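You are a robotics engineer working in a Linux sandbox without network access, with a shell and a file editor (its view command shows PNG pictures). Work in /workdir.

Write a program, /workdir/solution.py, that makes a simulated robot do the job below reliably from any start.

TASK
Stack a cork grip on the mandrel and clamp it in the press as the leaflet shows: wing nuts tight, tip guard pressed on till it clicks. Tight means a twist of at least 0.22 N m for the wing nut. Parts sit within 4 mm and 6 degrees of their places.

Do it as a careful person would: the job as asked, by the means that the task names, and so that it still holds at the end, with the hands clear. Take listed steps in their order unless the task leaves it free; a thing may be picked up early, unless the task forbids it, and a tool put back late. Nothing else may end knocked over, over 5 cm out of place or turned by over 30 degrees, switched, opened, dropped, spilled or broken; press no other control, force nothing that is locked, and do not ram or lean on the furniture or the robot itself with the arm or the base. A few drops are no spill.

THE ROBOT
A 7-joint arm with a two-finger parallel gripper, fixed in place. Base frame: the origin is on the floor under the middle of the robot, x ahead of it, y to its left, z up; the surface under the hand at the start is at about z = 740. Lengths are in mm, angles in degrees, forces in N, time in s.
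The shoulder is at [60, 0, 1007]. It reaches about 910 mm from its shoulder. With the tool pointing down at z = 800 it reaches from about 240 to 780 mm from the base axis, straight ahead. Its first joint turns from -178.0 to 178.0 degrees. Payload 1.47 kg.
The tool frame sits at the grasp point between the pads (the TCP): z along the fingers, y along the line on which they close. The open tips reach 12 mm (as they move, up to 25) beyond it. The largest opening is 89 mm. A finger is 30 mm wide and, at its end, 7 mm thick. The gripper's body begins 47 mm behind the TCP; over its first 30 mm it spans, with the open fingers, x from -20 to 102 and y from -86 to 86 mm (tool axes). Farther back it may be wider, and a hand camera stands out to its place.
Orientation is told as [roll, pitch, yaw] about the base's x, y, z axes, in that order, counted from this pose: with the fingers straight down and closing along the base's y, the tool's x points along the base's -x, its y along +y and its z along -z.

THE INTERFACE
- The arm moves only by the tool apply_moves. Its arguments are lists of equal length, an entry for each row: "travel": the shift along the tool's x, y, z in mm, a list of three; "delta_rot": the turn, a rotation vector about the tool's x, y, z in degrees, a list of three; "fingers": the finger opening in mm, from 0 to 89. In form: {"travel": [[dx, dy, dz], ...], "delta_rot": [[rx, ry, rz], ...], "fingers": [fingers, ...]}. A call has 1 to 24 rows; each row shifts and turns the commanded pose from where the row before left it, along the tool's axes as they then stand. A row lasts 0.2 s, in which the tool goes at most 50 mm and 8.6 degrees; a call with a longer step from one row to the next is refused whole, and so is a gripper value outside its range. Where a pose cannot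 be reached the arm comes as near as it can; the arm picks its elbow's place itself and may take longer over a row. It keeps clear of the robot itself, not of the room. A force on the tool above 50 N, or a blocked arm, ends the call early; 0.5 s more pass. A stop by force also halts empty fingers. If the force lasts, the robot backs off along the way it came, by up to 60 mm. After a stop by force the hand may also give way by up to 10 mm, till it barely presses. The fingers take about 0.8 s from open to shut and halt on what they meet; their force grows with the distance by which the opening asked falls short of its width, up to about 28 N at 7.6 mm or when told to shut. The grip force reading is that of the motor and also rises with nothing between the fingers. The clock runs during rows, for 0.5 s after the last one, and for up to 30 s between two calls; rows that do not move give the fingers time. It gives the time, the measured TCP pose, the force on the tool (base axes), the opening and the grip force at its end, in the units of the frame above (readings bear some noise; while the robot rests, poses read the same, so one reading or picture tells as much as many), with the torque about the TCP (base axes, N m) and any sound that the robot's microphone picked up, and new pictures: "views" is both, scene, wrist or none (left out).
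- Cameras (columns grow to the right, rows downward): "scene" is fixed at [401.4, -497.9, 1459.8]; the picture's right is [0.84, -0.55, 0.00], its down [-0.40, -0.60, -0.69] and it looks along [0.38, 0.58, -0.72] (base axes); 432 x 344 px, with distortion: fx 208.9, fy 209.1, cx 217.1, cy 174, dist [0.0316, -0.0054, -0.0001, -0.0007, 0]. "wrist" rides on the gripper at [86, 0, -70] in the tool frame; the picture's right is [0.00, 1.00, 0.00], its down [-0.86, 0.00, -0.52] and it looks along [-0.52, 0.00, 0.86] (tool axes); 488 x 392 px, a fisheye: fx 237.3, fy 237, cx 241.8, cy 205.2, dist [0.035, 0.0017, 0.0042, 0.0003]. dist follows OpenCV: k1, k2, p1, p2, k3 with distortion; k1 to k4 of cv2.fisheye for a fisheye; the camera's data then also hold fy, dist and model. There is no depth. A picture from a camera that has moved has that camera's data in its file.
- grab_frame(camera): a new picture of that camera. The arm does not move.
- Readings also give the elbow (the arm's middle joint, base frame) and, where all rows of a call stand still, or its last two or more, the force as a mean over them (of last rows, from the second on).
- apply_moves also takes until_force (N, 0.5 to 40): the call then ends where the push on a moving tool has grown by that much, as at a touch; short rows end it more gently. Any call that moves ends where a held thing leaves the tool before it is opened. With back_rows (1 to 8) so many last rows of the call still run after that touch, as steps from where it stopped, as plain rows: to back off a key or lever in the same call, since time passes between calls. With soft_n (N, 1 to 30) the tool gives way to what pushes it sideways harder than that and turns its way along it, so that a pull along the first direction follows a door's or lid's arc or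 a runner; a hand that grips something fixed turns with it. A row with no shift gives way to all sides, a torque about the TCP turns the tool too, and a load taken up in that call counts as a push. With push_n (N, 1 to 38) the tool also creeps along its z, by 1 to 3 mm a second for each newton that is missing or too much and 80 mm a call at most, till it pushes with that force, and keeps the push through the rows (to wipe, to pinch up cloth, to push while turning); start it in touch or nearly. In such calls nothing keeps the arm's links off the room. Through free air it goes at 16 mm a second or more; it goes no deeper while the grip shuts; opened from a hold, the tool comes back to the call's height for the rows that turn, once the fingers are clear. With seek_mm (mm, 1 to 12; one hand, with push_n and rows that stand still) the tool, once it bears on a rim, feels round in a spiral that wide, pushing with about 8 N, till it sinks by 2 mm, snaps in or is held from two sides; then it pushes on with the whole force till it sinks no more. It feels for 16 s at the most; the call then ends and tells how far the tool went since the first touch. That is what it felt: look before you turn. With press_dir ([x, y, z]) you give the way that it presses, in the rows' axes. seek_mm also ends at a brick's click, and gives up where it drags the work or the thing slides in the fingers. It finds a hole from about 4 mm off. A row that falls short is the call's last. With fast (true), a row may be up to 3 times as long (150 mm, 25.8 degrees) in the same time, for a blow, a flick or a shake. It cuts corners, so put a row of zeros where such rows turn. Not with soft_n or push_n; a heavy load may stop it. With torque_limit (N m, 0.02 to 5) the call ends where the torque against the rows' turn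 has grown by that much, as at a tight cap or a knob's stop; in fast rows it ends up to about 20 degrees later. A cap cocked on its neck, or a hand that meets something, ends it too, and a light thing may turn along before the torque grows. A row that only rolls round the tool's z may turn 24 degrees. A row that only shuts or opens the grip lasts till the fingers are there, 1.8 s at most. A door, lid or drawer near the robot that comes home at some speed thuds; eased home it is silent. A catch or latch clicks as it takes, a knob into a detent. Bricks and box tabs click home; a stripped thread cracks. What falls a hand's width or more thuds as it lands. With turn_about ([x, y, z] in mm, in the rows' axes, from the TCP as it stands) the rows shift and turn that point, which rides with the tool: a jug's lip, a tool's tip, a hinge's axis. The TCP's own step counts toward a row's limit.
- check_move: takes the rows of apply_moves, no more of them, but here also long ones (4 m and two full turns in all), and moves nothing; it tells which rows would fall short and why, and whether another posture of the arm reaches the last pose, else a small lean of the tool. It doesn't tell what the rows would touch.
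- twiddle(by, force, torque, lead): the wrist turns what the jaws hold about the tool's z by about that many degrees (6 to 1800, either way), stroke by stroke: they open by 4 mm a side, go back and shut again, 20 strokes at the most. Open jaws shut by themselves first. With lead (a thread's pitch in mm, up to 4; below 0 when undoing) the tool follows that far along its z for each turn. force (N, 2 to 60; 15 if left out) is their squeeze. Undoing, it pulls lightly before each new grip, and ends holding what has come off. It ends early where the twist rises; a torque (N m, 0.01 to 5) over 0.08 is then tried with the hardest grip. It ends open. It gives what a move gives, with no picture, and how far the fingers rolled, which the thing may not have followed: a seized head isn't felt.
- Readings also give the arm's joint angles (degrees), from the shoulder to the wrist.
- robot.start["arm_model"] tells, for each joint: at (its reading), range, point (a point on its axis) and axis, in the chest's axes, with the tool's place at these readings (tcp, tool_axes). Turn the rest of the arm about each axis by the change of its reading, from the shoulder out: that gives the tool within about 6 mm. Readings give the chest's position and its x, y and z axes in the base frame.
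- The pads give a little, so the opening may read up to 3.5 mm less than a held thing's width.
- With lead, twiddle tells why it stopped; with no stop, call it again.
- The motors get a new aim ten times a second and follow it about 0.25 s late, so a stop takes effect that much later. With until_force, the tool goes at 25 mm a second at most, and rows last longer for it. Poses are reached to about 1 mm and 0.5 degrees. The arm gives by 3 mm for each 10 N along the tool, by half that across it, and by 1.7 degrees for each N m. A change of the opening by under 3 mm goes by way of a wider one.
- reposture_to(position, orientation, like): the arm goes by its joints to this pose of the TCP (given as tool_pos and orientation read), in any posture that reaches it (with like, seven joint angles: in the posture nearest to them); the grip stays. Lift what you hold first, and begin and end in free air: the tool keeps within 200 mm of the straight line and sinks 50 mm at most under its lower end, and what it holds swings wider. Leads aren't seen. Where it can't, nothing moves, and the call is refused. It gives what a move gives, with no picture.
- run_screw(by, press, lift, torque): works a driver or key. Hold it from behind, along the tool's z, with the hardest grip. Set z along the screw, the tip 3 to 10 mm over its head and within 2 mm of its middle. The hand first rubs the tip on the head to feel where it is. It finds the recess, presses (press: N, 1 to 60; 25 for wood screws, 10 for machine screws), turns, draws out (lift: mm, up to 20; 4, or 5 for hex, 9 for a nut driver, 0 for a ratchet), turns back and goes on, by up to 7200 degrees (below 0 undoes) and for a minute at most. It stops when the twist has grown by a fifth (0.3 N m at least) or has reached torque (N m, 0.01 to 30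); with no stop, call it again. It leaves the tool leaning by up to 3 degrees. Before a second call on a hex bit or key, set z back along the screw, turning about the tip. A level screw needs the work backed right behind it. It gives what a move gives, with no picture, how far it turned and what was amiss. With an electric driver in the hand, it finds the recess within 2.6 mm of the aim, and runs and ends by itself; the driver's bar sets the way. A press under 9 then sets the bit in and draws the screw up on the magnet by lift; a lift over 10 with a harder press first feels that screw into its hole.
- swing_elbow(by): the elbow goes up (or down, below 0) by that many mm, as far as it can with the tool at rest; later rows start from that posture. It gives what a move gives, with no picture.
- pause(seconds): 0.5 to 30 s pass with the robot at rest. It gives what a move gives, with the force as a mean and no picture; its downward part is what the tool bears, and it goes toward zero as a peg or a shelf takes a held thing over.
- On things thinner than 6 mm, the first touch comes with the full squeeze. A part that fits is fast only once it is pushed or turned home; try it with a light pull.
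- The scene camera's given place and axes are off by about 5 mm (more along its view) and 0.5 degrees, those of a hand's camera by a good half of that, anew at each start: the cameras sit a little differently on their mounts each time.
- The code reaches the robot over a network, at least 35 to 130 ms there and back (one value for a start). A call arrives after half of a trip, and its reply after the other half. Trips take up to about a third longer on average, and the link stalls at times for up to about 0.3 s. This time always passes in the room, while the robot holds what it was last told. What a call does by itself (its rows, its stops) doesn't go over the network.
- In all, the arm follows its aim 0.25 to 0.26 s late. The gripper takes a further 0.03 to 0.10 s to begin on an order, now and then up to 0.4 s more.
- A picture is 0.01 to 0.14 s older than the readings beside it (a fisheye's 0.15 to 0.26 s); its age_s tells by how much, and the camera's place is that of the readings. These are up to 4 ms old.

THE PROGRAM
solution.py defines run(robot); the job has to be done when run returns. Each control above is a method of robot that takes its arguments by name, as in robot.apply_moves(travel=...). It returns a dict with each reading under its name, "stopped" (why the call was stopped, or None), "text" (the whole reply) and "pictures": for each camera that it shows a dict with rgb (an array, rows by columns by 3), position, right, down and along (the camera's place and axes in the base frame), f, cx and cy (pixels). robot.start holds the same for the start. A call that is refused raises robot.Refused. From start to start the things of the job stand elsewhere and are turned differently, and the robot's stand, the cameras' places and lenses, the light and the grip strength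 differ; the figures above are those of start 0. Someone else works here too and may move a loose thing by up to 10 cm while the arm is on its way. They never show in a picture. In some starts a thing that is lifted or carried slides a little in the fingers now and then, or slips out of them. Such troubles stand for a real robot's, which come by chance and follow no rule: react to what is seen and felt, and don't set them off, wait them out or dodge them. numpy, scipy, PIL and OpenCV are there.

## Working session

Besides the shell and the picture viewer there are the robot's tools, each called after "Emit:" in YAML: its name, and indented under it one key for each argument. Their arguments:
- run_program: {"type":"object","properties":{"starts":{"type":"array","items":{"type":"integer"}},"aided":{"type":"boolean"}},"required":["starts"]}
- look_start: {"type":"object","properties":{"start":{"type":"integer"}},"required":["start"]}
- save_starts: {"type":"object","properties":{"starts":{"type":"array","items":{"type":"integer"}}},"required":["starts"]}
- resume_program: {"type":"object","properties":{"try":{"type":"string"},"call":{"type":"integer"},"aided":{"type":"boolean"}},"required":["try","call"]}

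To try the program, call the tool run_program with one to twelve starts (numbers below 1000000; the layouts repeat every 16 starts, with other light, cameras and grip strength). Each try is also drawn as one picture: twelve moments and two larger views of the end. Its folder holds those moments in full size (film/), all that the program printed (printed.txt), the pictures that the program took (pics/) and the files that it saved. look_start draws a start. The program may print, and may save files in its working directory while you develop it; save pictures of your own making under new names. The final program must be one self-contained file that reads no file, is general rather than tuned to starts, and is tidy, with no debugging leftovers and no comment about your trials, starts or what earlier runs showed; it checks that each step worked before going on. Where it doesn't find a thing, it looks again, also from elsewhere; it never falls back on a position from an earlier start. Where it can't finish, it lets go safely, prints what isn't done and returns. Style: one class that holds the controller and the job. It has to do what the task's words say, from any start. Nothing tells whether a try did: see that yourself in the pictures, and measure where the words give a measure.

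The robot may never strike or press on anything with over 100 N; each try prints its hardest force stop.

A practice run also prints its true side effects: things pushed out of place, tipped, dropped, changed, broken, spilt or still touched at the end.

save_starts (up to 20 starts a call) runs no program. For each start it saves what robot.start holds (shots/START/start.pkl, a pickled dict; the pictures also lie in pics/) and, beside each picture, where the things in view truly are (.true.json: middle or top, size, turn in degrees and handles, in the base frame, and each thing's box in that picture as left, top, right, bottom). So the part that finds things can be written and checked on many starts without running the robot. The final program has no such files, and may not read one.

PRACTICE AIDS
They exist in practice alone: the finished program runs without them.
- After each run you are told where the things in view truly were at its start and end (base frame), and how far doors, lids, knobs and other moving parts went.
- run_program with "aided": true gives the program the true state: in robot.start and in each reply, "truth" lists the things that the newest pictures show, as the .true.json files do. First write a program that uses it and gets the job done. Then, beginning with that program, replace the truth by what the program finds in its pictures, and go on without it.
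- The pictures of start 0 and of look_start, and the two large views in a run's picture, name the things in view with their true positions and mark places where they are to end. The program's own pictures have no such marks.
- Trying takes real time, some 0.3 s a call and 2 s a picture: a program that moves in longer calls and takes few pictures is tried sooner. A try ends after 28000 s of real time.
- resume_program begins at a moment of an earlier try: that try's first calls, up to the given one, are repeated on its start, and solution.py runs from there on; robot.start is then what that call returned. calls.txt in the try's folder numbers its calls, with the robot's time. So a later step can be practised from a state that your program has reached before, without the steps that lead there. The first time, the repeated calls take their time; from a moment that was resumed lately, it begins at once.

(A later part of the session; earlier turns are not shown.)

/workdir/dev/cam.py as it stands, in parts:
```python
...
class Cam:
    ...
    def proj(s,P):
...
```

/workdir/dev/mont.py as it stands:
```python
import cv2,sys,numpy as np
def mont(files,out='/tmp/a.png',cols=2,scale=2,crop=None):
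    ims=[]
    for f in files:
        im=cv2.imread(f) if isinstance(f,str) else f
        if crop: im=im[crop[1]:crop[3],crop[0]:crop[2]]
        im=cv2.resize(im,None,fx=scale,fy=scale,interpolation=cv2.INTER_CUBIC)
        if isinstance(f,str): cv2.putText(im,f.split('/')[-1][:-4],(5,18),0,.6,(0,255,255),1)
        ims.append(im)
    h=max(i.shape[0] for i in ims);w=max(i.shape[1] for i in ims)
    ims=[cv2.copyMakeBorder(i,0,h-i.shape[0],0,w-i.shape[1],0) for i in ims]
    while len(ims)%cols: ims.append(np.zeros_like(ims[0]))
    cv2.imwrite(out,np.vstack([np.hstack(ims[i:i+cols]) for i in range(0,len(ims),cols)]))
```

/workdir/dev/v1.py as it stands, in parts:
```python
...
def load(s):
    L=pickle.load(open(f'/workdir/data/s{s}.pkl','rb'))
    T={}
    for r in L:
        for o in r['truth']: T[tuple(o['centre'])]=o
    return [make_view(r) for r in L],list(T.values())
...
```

View /tmp/a.png

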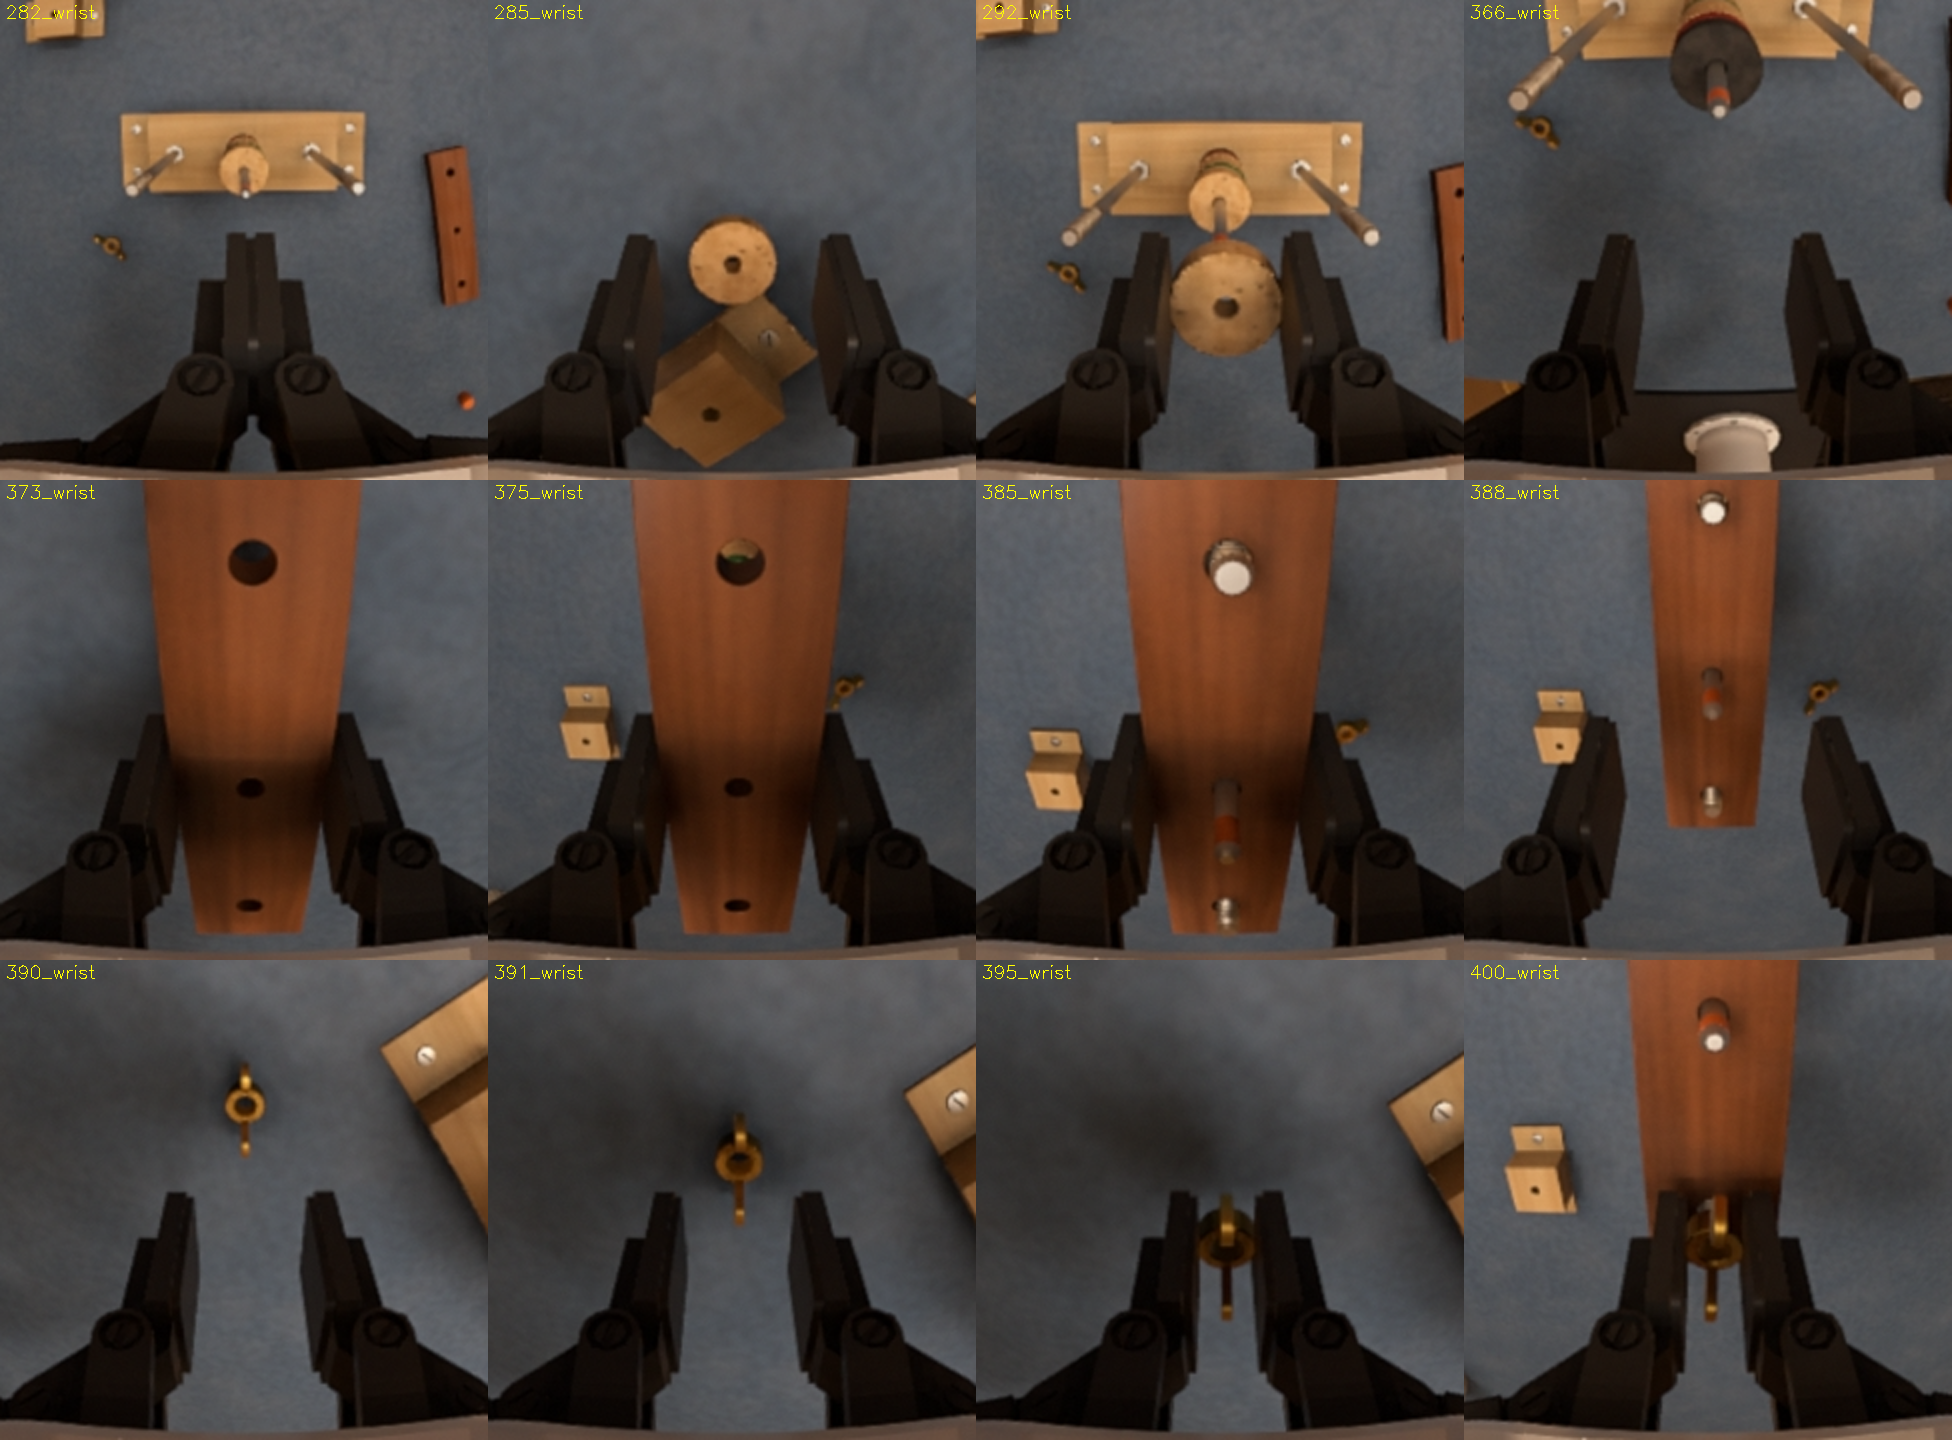

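```bash
cd /workdir/runs; for r in 005 006; do echo == $r; sed -n '/^def run/,$p' ${r}_start0/solution.py | cut -c1-200; done; cut -c1-150 006_start0/printed.txt | head -30; cat > /tmp/t.py <<'E'
import sys; sys.path.insert(0,'/workdir/dev')
from mont import mont
import glob
f=lambda r,n:f'/workdir/runs/{r:03d}_start0/pics/{n:03d}_wrist.png'
mont([f(6,2),f(6,7),f(6,8),f(6,13),f(6,20),f(6,25),f(7,96),f(7,98),f(22,550),f(22,551),f(22,555),f(22,557)],cols=4,scale=2.0,crop=(120,80,364,320))
E
python3 /tmp/t.py
```

```text
== 005
def run(robot):
    b=B(robot); R=ori(0,0,180)
    b.repo([450,0,1120],R,[0,-10,0,100,0,90,0]); b.show()
    b.go([600,100,1020],R); b.show()
    b.fine([600,100,1020],R,n=5,verbose=True); b.show()
    for d in [.3]*5+[-.3]*6:
        b.by([d,d,d]); print(b.cp,b.p,b.r['orientation'])
    b.go([731,198,1020],R,gap=40,views='wrist'); b.show()
    b.fine([731,198,1020],R,n=4,verbose=True)
    b.go([731,198,945],R); b.show(); b.fine([731,198,945],R,n=4,verbose=True)
    b.hold(views='wrist'); b.show()
    b.hold(1,gap=0,views='wrist'); b.show('closed'); b.truth('mandrel')
    for i in range(4):
        b.by([0,0,10],step=5); b.show('lift')
    b.by([0,0,20],views='wrist',still=2); b.show(); b.truth('mandrel')
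    b.go([600.4,29.4,985],R); b.fine([600.4,29.4,985],R,verbose=True); b.hold(views='both'); b.show(); b.truth('mandrel')
    b.by([0,0,-15]); b.fine([600.4,29.4,970],R,verbose=True); b.hold(views='wrist'); b.show(); b.truth('mandrel')
    b.by([0,0,-24],step=1,until_force=3,views='wrist'); b.show('down'); b.truth('mandrel'); print(b.r['text'])
== 006
def run(robot):
    t0=time.time()
    b=B(robot); R=hand(16,20); z=R[:,2]
    b.repo([450,0,1120],hand(0),[0,-10,0,100,0,90,0])
    M=np.array([731,198.5,945.]); g=M-z*8
    b.go(g+[0,0,60],R,gap=40,views='wrist'); b.show()
    b.go(g,R); b.fine(g,R,n=2)
    b.hold(views='wrist'); b.show()
    b.hold(1,gap=0,views='wrist'); b.show('closed'); b.truth('mandrel')
    off=np.array([731,198,745.])-b.p
    for i in range(3):
        b.by([0,0,10],step=5); b.show('lift')
    b.by([0,0,20],views='wrist',still=2); b.show(); b.truth('mandrel')
    H=np.array([600.4,29.4,765])
    b.go([b.cp[0],H[1]-off[1],b.cp[2]],R)
    b.go(H+[0,0,25]-off,R); b.fine(H+[0,0,25]-off,R); b.hold(views='wrist'); b.show(); b.truth('mandrel')
    for d in [(0,0),(1,0),(-1,0),(0,1),(0,-1),(2,0),(-2,0),(0,2),(0,-2),(0,0)]:
        p=H+[d[0],d[1],4]-off
        b.go(p,R); b.fine(p,R,n=2); b.hold(views='wrist' if d==(0,0) else 'none'); print(d,'tip',b.p+b.R@R.T@off)
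        b.by([0,0,-10],step=1,until_force=2); b.show('   down');  print('    tip',b.p+b.R@R.T@off)
        b.by([0,0,p[2]-b.cp[2]])
    b.by([0,0,-30],step=1.5,until_force=4,views='wrist'); b.show('   down');  print('    tip',b.p+b.R@R.T@off); b.truth('mandrel')
    print(time.time()-t0)
 t 6.4 [728.2, 198.3, 1011.8] [0.2, 19.9, -163.9] F [-0.4, -0.3, 0.0] T [-0.01, -0.02, -0.02] gap 39.8 0.1  
 t 10.8 [727.9, 197.7, 952.9] [-0.2, 19.6, -164.0] F [-1.1, 0.2, -0.2] T [0.03, 0.05, 0.0] gap 39.8 0.0  {'mean force': [-0.06, -0.09, 0.01]}
closed t 12.1 [727.8, 197.8, 952.9] [-0.2, 19.6, -164.0] F [0.1, 0.3, 1.1] T [0.07, -0.01, -0.01] gap 6.0 27.2  {'mean force': [0.0, 0.03, -0.19]}
     steel mandrel [731.0, 199.0, 851.0] 90.0 1 [745.0, 957.0]
lift t 13.1 [728.1, 197.6, 962.5] [-0.2, 19.6, -164.0] F [-0.4, -0.7, -0.5] T [0.04, -0.03, 0.0] gap 6.0 26.6  
lift t 14.1 [728.1, 197.3, 973.8] [-0.3, 19.6, -164.0] F [0.2, 0.2, -0.9] T [0.04, -0.03, 0.01] gap 6.0 27.7  
lift t 15.0 [728.9, 197.1, 983.3] [-0.2, 19.6, -164.0] F [-1.1, 0.6, -1.1] T [-0.01, 0.02, -0.01] gap 6.0 27.0  
 t 16.2 [728.8, 197.2, 1004.6] [-0.2, 19.6, -164.0] F [0.3, 0.1, -0.3] T [0.01, 0.03, -0.03] gap 6.0 27.2  {'mean force': [-0.25, -0.32, -0.51]}
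     steel mandrel [731.0, 199.0, 903.0] 90.0 0 [797.0, 1009.0]
 t 22.3 [597.9, 29.3, 998.5] [0.0, 20.0, -163.8] F [0.5, 0.4, -0.5] T [-0.02, 0.01, 0.01] gap 6.0 26.9  {'mean force': [0.36, 0.04, -0.85]}
     steel mandrel [601.0, 30.0, 897.0] 90.0 0 [791.0, 1003.0]
(0, 0) tip [600.7   29.91 769.  ]
   down t 28.0 [598.4, 29.2, 973.0] [0.1, 20.0, -163.8] F [0.3, 0.1, 0.1] T [0.01, 0.02, -0.01] gap 6.0 26.8 stopped in row 8: the force on the tool c
    tip [601.69  29.08 765.1 ]
(1, 0) tip [601.3   28.41 769.2 ]
   down t 34.1 [598.1, 28.4, 973.0] [0.0, 20.0, -163.8] F [1.0, -0.2, -0.1] T [-0.01, -0.02, -0.01] gap 6.0 26.6 stopped in row 7: the force on the to
    tip [601.3   28.61 765.1 ]
(-1, 0) tip [599.3   29.39 769.6 ]
   down t 40.8 [597.0, 29.9, 967.5] [0.1, 20.0, -164.2] F [-0.1, -0.3, -0.4] T [0.0, 0.02, -0.01] gap 6.0 26.7  
    tip [600.29  29.76 759.6 ]
(0, 1) tip [600.4   30.51 768.6 ]
   down t 47.7 [597.6, 30.6, 967.5] [0.1, 19.9, -163.7] F [-0.5, -1.3, 0.1] T [-0.15, 0.04, 0.03] gap 6.0 27.3  
    tip [600.55  30.39 759.6 ]
(0, -1) tip [600.57  29.14 769.  ]
   down t 54.4 [597.7, 28.4, 967.2] [-0.2, 20.1, -164.4] F [0.6, 0.9, -1.0] T [0.02, 0.03, -0.04] gap 6.0 26.7  
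    tip [601.07  29.34 759.3 ]
(2, 0) tip [602.47  30.14 768.9 ]
   down t 60.5 [599.7, 29.3, 972.7] [-0.2, 20.1, -164.3] F [-1.1, -0.1, 1.0] T [0.02, -0.01, 0.0] gap 6.0 27.0 stopped in row 6: the force on the tool
    tip [603.07  30.24 764.8 ]
(-2, 0) tip [597.15  29.1  769.19]
```

View /tmp/a.png

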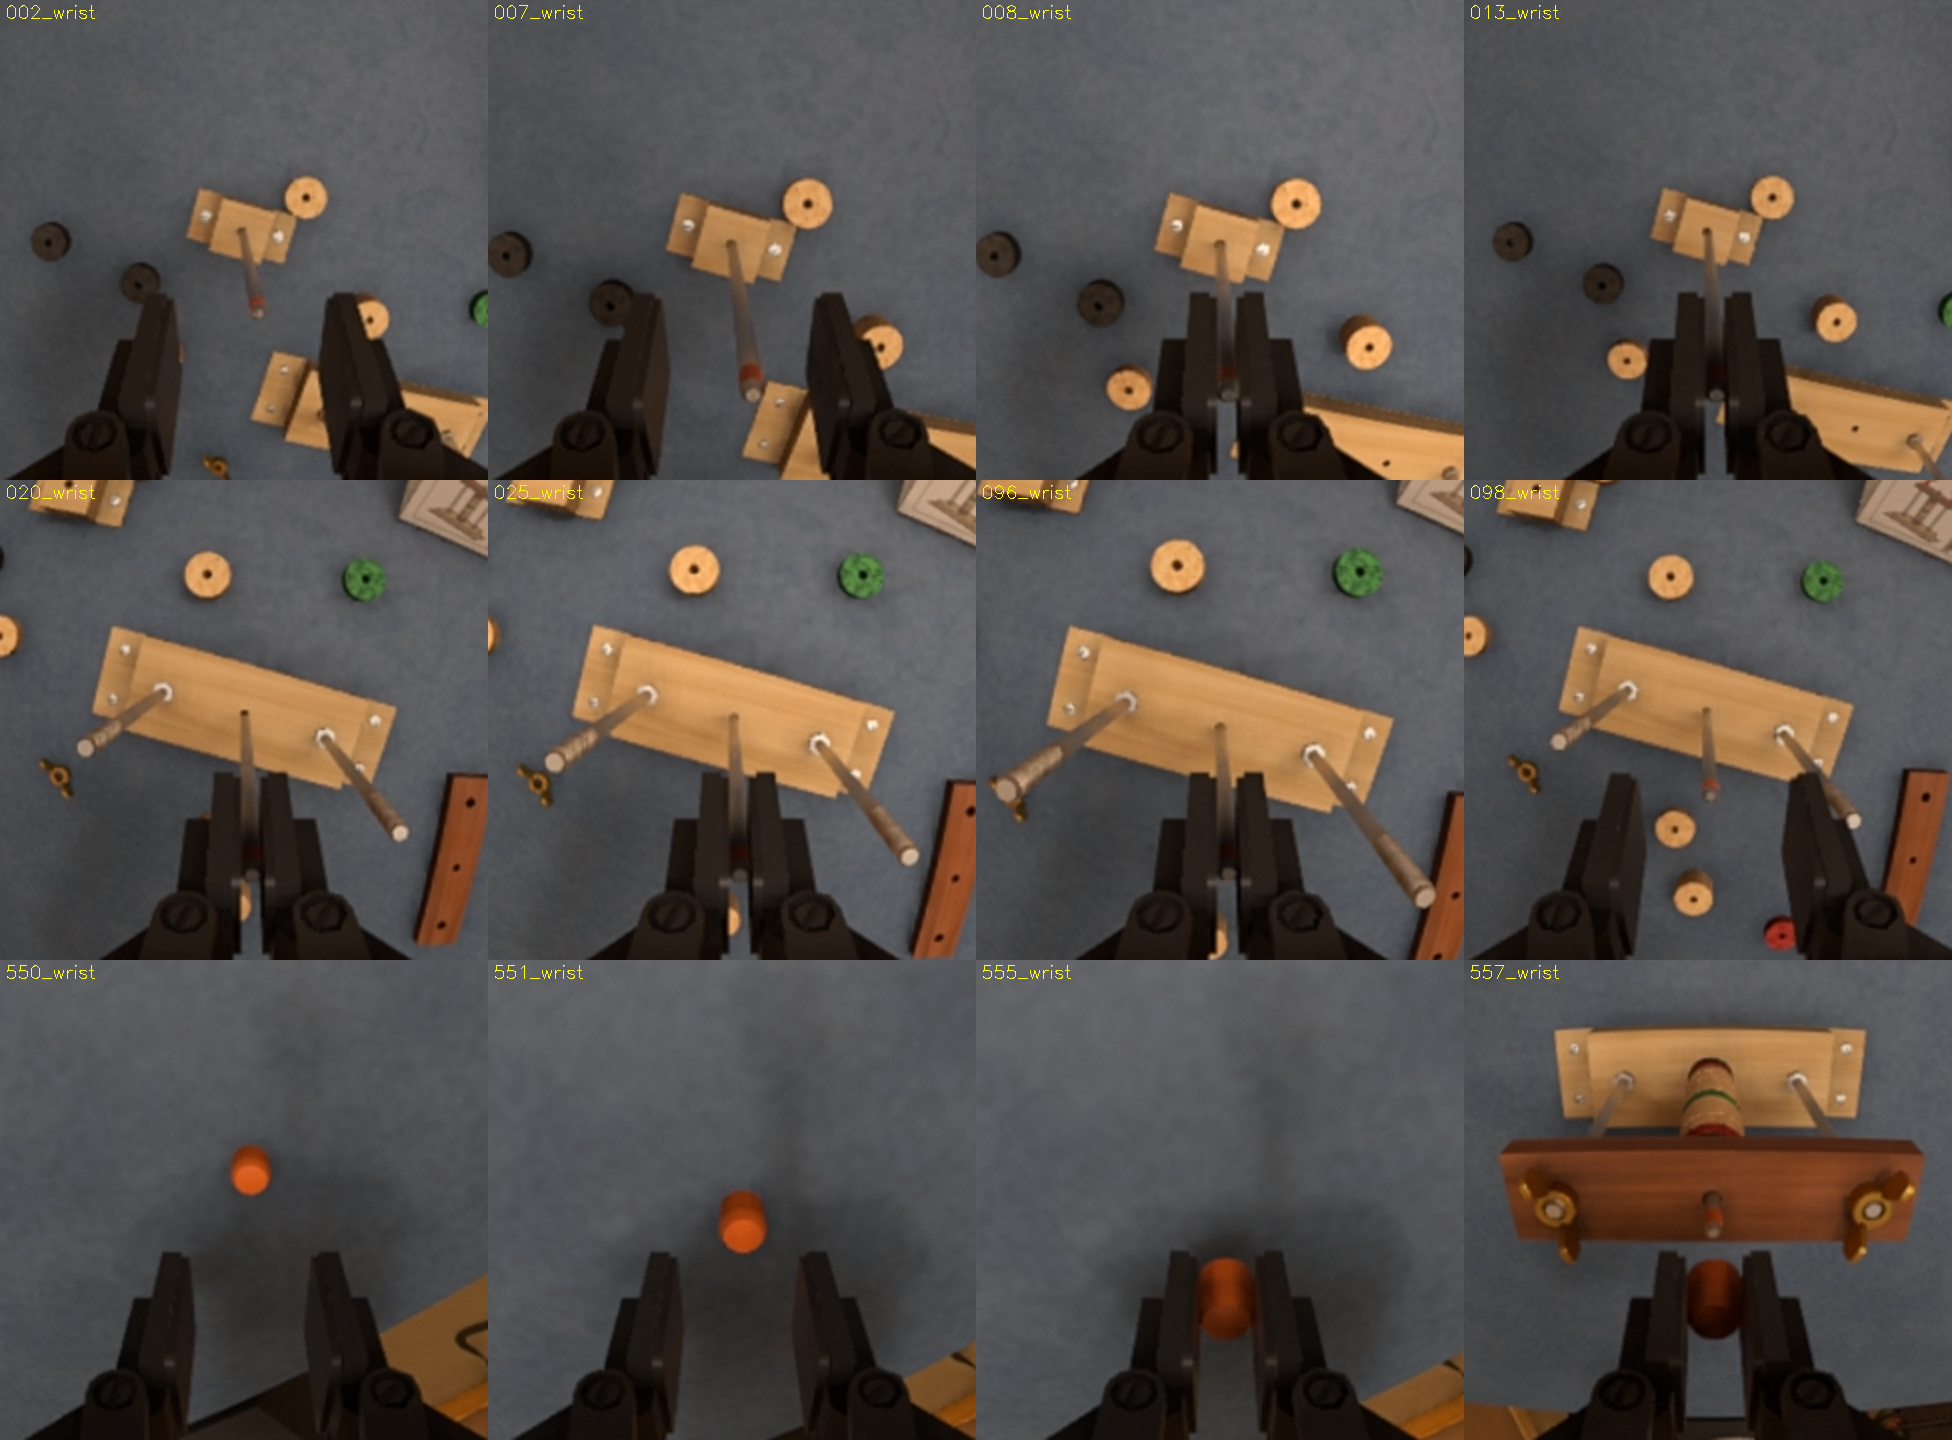

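```bash
cd /workdir; cat > /tmp/t.py <<'E'
import pickle,glob,numpy as np
np.set_printoptions(precision=1,suppress=True,linewidth=200)
Ms=[pickle.load(open(f,'rb')) for f in sorted(glob.glob('runs/02[34]_start*/moves.pkl'))]
for k in range(len(Ms[0])):
    print(Ms[0][k][0].ljust(6),Ms[0][k][1],' | '.join(' '.join('%4.1f'%x for x in np.r_[M[k][2]-M[k][1],M[k][3]]) for M in Ms[1:10:3]))
for s in range(16):
    r=pickle.load(open(f'data/s{s}.pkl','rb'))[0]; print(r['chest position'],end=' ')
st=pickle.load(open('shots/0/start.pkl','rb')); print(st['arm_model'])
E
python3 /tmp/t.py
```

```text
arrive [ 600.   30. 1010.]  1.0  1.1 -0.7 -0.1  0.2  0.1 | -0.3 -0.2 -1.0 -0.0  0.2  0.0 | -0.8 -1.1  0.4  0.2  0.0  0.2
hold   [ 600.   30. 1010.]  0.9  1.0 -0.6  0.0  0.2 -0.0 | -0.5 -0.5 -0.7  0.0  0.2 -0.2 | -1.0 -0.7  0.6  0.1  0.0  0.2
hold   [ 600.   30. 1010.]  1.0  1.0 -0.6  0.0  0.2 -0.0 | -0.5 -0.5 -0.7  0.0  0.2 -0.2 | -1.0 -0.7  0.5  0.1  0.0  0.2
down   [ 600.   30. 1000.] -0.2  1.0 -0.1  0.0  0.2 -0.0 | -0.4  0.1 -0.8  0.0  0.2 -0.2 |  0.2 -0.5 -0.4  0.1 -0.1  0.2
down   [600.  30. 990.]  0.2  0.5 -0.3  0.0  0.3 -0.0 | -0.1  0.3 -0.4  0.0  0.2 -0.2 | -0.9  1.0  1.0  0.1 -0.1  0.2
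side   [601.  30. 990.]  0.3  0.6  0.0  0.0  0.2 -0.0 |  0.2  0.6  0.6  0.0  0.2 -0.2 | -1.3  0.0  0.8  0.1  0.0  0.2
side   [602.  30. 990.] -0.8  0.6 -0.1  0.0  0.2 -0.0 | -0.7  0.5 -0.6  0.0  0.2 -0.2 | -1.7  0.7  0.8  0.1  0.0  0.2
side   [603.  30. 990.] -0.1  0.4 -1.0  0.0  0.2 -0.0 | -1.0  0.3 -0.6  0.0  0.2 -0.2 | -1.3  0.8 -0.5  0.1  0.0  0.2
side   [604.  30. 990.]  0.0  0.5  0.6  0.0  0.2 -0.0 | -0.3  0.1 -0.5  0.0  0.2 -0.2 | -1.8 -0.2 -0.4  0.1  0.0  0.2
side   [603.  30. 990.] -0.6  0.0 -0.2  0.0  0.2 -0.0 |  0.7  0.2 -0.6  0.0  0.2 -0.2 | -1.4  0.7 -0.7  0.1  0.0  0.2
side   [602.  30. 990.] -0.5 -0.1 -0.2  0.0  0.2 -0.0 |  0.1  0.1 -0.3  0.0  0.2 -0.2 | -1.2 -0.1 -0.2  0.1  0.0  0.2
side   [601.  30. 990.]  0.3  0.7 -0.4  0.0  0.2 -0.0 | -0.4  0.2 -0.7  0.0  0.2 -0.2 | -0.8  0.7 -0.3  0.1 -0.1  0.2
side   [600.  30. 990.] -0.4  0.4  0.5  0.0  0.2 -0.0 |  0.6  0.2 -0.6  0.0  0.2 -0.2 | -0.8  0.0 -0.3  0.1  0.0  0.2
side   [600.  31. 990.] -0.6  0.5 -0.1  0.0  0.2 -0.0 |  0.6  0.6  0.5  0.0  0.2 -0.2 |  0.1  0.0 -0.2  0.1  0.0  0.2
side   [600.  32. 990.]  0.2  0.8 -0.1  0.0  0.2 -0.0 | -0.2  0.4  0.3  0.0  0.2 -0.2 |  0.2  0.3 -0.4  0.1  0.0  0.2
side   [600.  33. 990.] -0.2  0.6  0.0  0.0  0.2 -0.0 | -0.2  0.5  0.3  0.0  0.2 -0.2 | -0.6 -0.2 -0.4  0.1 -0.1  0.2
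side   [600.  34. 990.] -0.2 -0.6  0.1  0.0  0.2 -0.0 | -0.5  1.4  0.4  0.0  0.2 -0.2 | -0.4  0.6 -0.4  0.1  0.0  0.2
side   [600.  33. 990.] -0.2  0.2  0.0  0.0  0.2 -0.0 | -0.4  0.7  0.4  0.0  0.2 -0.2 |  0.1  0.4 -0.6  0.1  0.0  0.2
side   [600.  32. 990.] -0.8 -0.1 -0.1  0.0  0.2 -0.0 | -0.2  0.3 -0.6  0.0  0.2 -0.2 | -0.6  0.9 -0.3  0.1 -0.1  0.2
side   [600.  31. 990.] -0.7 -0.2  0.0  0.0  0.2 -0.0 | -0.3  1.5 -0.7  0.0  0.2 -0.2 | -0.4  0.2 -0.4  0.1  0.0  0.2
side   [600.  30. 990.] -0.2 -0.1  0.0  0.0  0.2 -0.0 | -0.1  0.9 -0.5  0.0  0.2 -0.2 |  0.2  0.3 -0.4  0.1  0.0  0.2
up     [600.  30. 998.] -0.3  0.0  0.1  0.0  0.1 -0.0 | -1.1  0.2  0.0  0.0  0.1 -0.2 |  0.2  0.6 -1.5  0.1 -0.1  0.2
down   [600.  30. 990.] -0.8  1.0  0.4  0.0  0.2 -0.0 | -0.3 -0.7 -0.1  0.0  0.2 -0.2 |  0.4  0.3 -0.8  0.1  0.0  0.2
up     [600.  30. 998.] -0.7  0.8  0.1  0.0  0.1 -0.0 | -0.2 -0.7  0.1  0.0  0.1 -0.2 |  0.5  1.1 -0.7  0.1 -0.1  0.2
down   [600.  30. 990.] -0.1  0.2 -0.3  0.0  0.1 -0.0 | -0.7  0.9 -0.2  0.0  0.2 -0.2 |  0.6 -0.5  0.2  0.1  0.0  0.2
up     [600.  30. 998.] -0.6  1.1 -0.6  0.0  0.0 -0.0 | -0.3  0.5  0.0  0.0  0.1 -0.2 |  0.9  0.3  0.9  0.1 -0.1  0.2
down   [600.  30. 990.] -0.6  0.0  0.1  0.0  0.0 -0.0 | -0.2  0.1  0.2  0.0  0.2 -0.2 |  0.5  0.3 -0.9  0.1  0.0  0.2
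[0.0, -0.1, 1006.9] [0.0, 0.0, 1007.0] [0.0, 0.0, 1007.1] [0.3, 0.0, 1007.0] [-0.2, -0.1, 1007.0] [0.0, 0.0, 1007.0] [-0.0, -0.0, 1007.2] [0.1, -0.0, 1006.9] [0.1, 0.1, 1007.0] [0.2, 0.0, 1007.1] [-0.1, -0.1, 1007.1] [-0.0, 0.0, 1007.2] [-0.2, 0.1, 1006.9] [-0.0, 0.1, 1007.0] [0.1, 0.1, 1007.1] [-0.0, -0.0, 1007.1] {'at': [46.7, -21.77, -6.83, 112.14, -2.52, 89.48, -139.64], 'range': [[-175.0, 175.0], [-116.0, 118.0], [-175.0, 175.0], [-3.0, 181.0], [-175.0, 175.0], [-95.0, 178.0], [-175.0, 175.0]], 'point': [[60.0, 0.0, 0.0], [60.0, 0.0, 0.0], [-14.5, -79.1, 272.1], [23.2, -48.1, 291.4], [286.9, 171.6, 365.8], [286.9, 171.6, 365.8], [344.8, 220.9, 268.8]], 'axis': [[0.0, 0.0, 1.0], [-0.7278, 0.6858, 0.0], [-0.2543, -0.2699, 0.9287], [-0.6469, 0.7613, 0.0441], [0.7617, 0.6478, -0.0089], [-0.6479, 0.7618, 0.0], [0.0, 0.0001, -1.0]], 'slides': [False, False, False, False, False, False, False], 'tcp': [344.8, 220.9, 119.0], 'tool_axes': [[-1.0, -0.0004, 0.0], [-0.0004, 1.0, 0.0001], [0.0, 0.0001, -1.0]]}
```

```bash
cd /workdir; cat > /tmp/t.py <<'E'
import sys; sys.path.insert(0,'/workdir/dev')
from cam import *
from mont import mont
from scipy.spatial.transform import Rotation as Rot
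XC=np.array([-1.98,2.37,-7.57,0.13,-0.18,-0.27])
def ld(r,n):
    c,im=load(f'/workdir/runs/{r:03d}_start0/pics/{n:03d}_wrist'); c.p=c.p+XC[:3]@c.R; c.R=Rot.from_rotvec(XC[3:6],degrees=True).as_matrix()@c.R; return c,im
def plane(r,n,o,u,w,half=26,k=9):
    c,im=ld(r,n); a,b=np.meshgrid(np.arange(-half,half,1/k),np.arange(half,-half,-1/k))
    P=np.array(o)+a[...,None]*np.array(u)+b[...,None]*np.array(w)
    out=cv2.convertScaleAbs(cv2.remap(im,c.proj(P).astype(np.float32),None,cv2.INTER_CUBIC),alpha=1.7)
    out[(half*k)%(5*k)::5*k,::5]=(0,255,0); out[::5,(half*k)%(5*k)::5*k]=(0,255,0); out[half*k,::2]=255; out[::2,half*k]=255
    return out
d=lambda a:[np.cos(np.radians(a)),np.sin(np.radians(a)),0]
Z=[0,0,1]
ims=[plane(14,390,[508,159.5,750],d(52),d(142)),plane(14,391,[508,159.5,750],d(52),d(142)),plane(14,390,[508,159.5,760],d(52),d(142)),plane(14,391,[508,159.5,760],d(52),d(142)),
 plane(22,557,[600.3,89.9,942.4],d(30),Z),plane(22,557,[600.3,-30.1,942.4],d(150),Z),plane(22,551,[306.3,-232.3,750],d(53),Z),plane(22,551,[306.3,-232.3,758],d(-37),d(53)),
 plane(12,366,[600.3,30,945],d(90),Z),plane(12,366,[600.3,30,955],d(0),d(90)),plane(12,366,[600.3,90,941.5],d(0),d(90)),plane(12,285,[731,198,768],d(0),d(90))]
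mont(ims,cols=4,scale=1)
E
python3 /tmp/t.py
```

```text
(no output)
```

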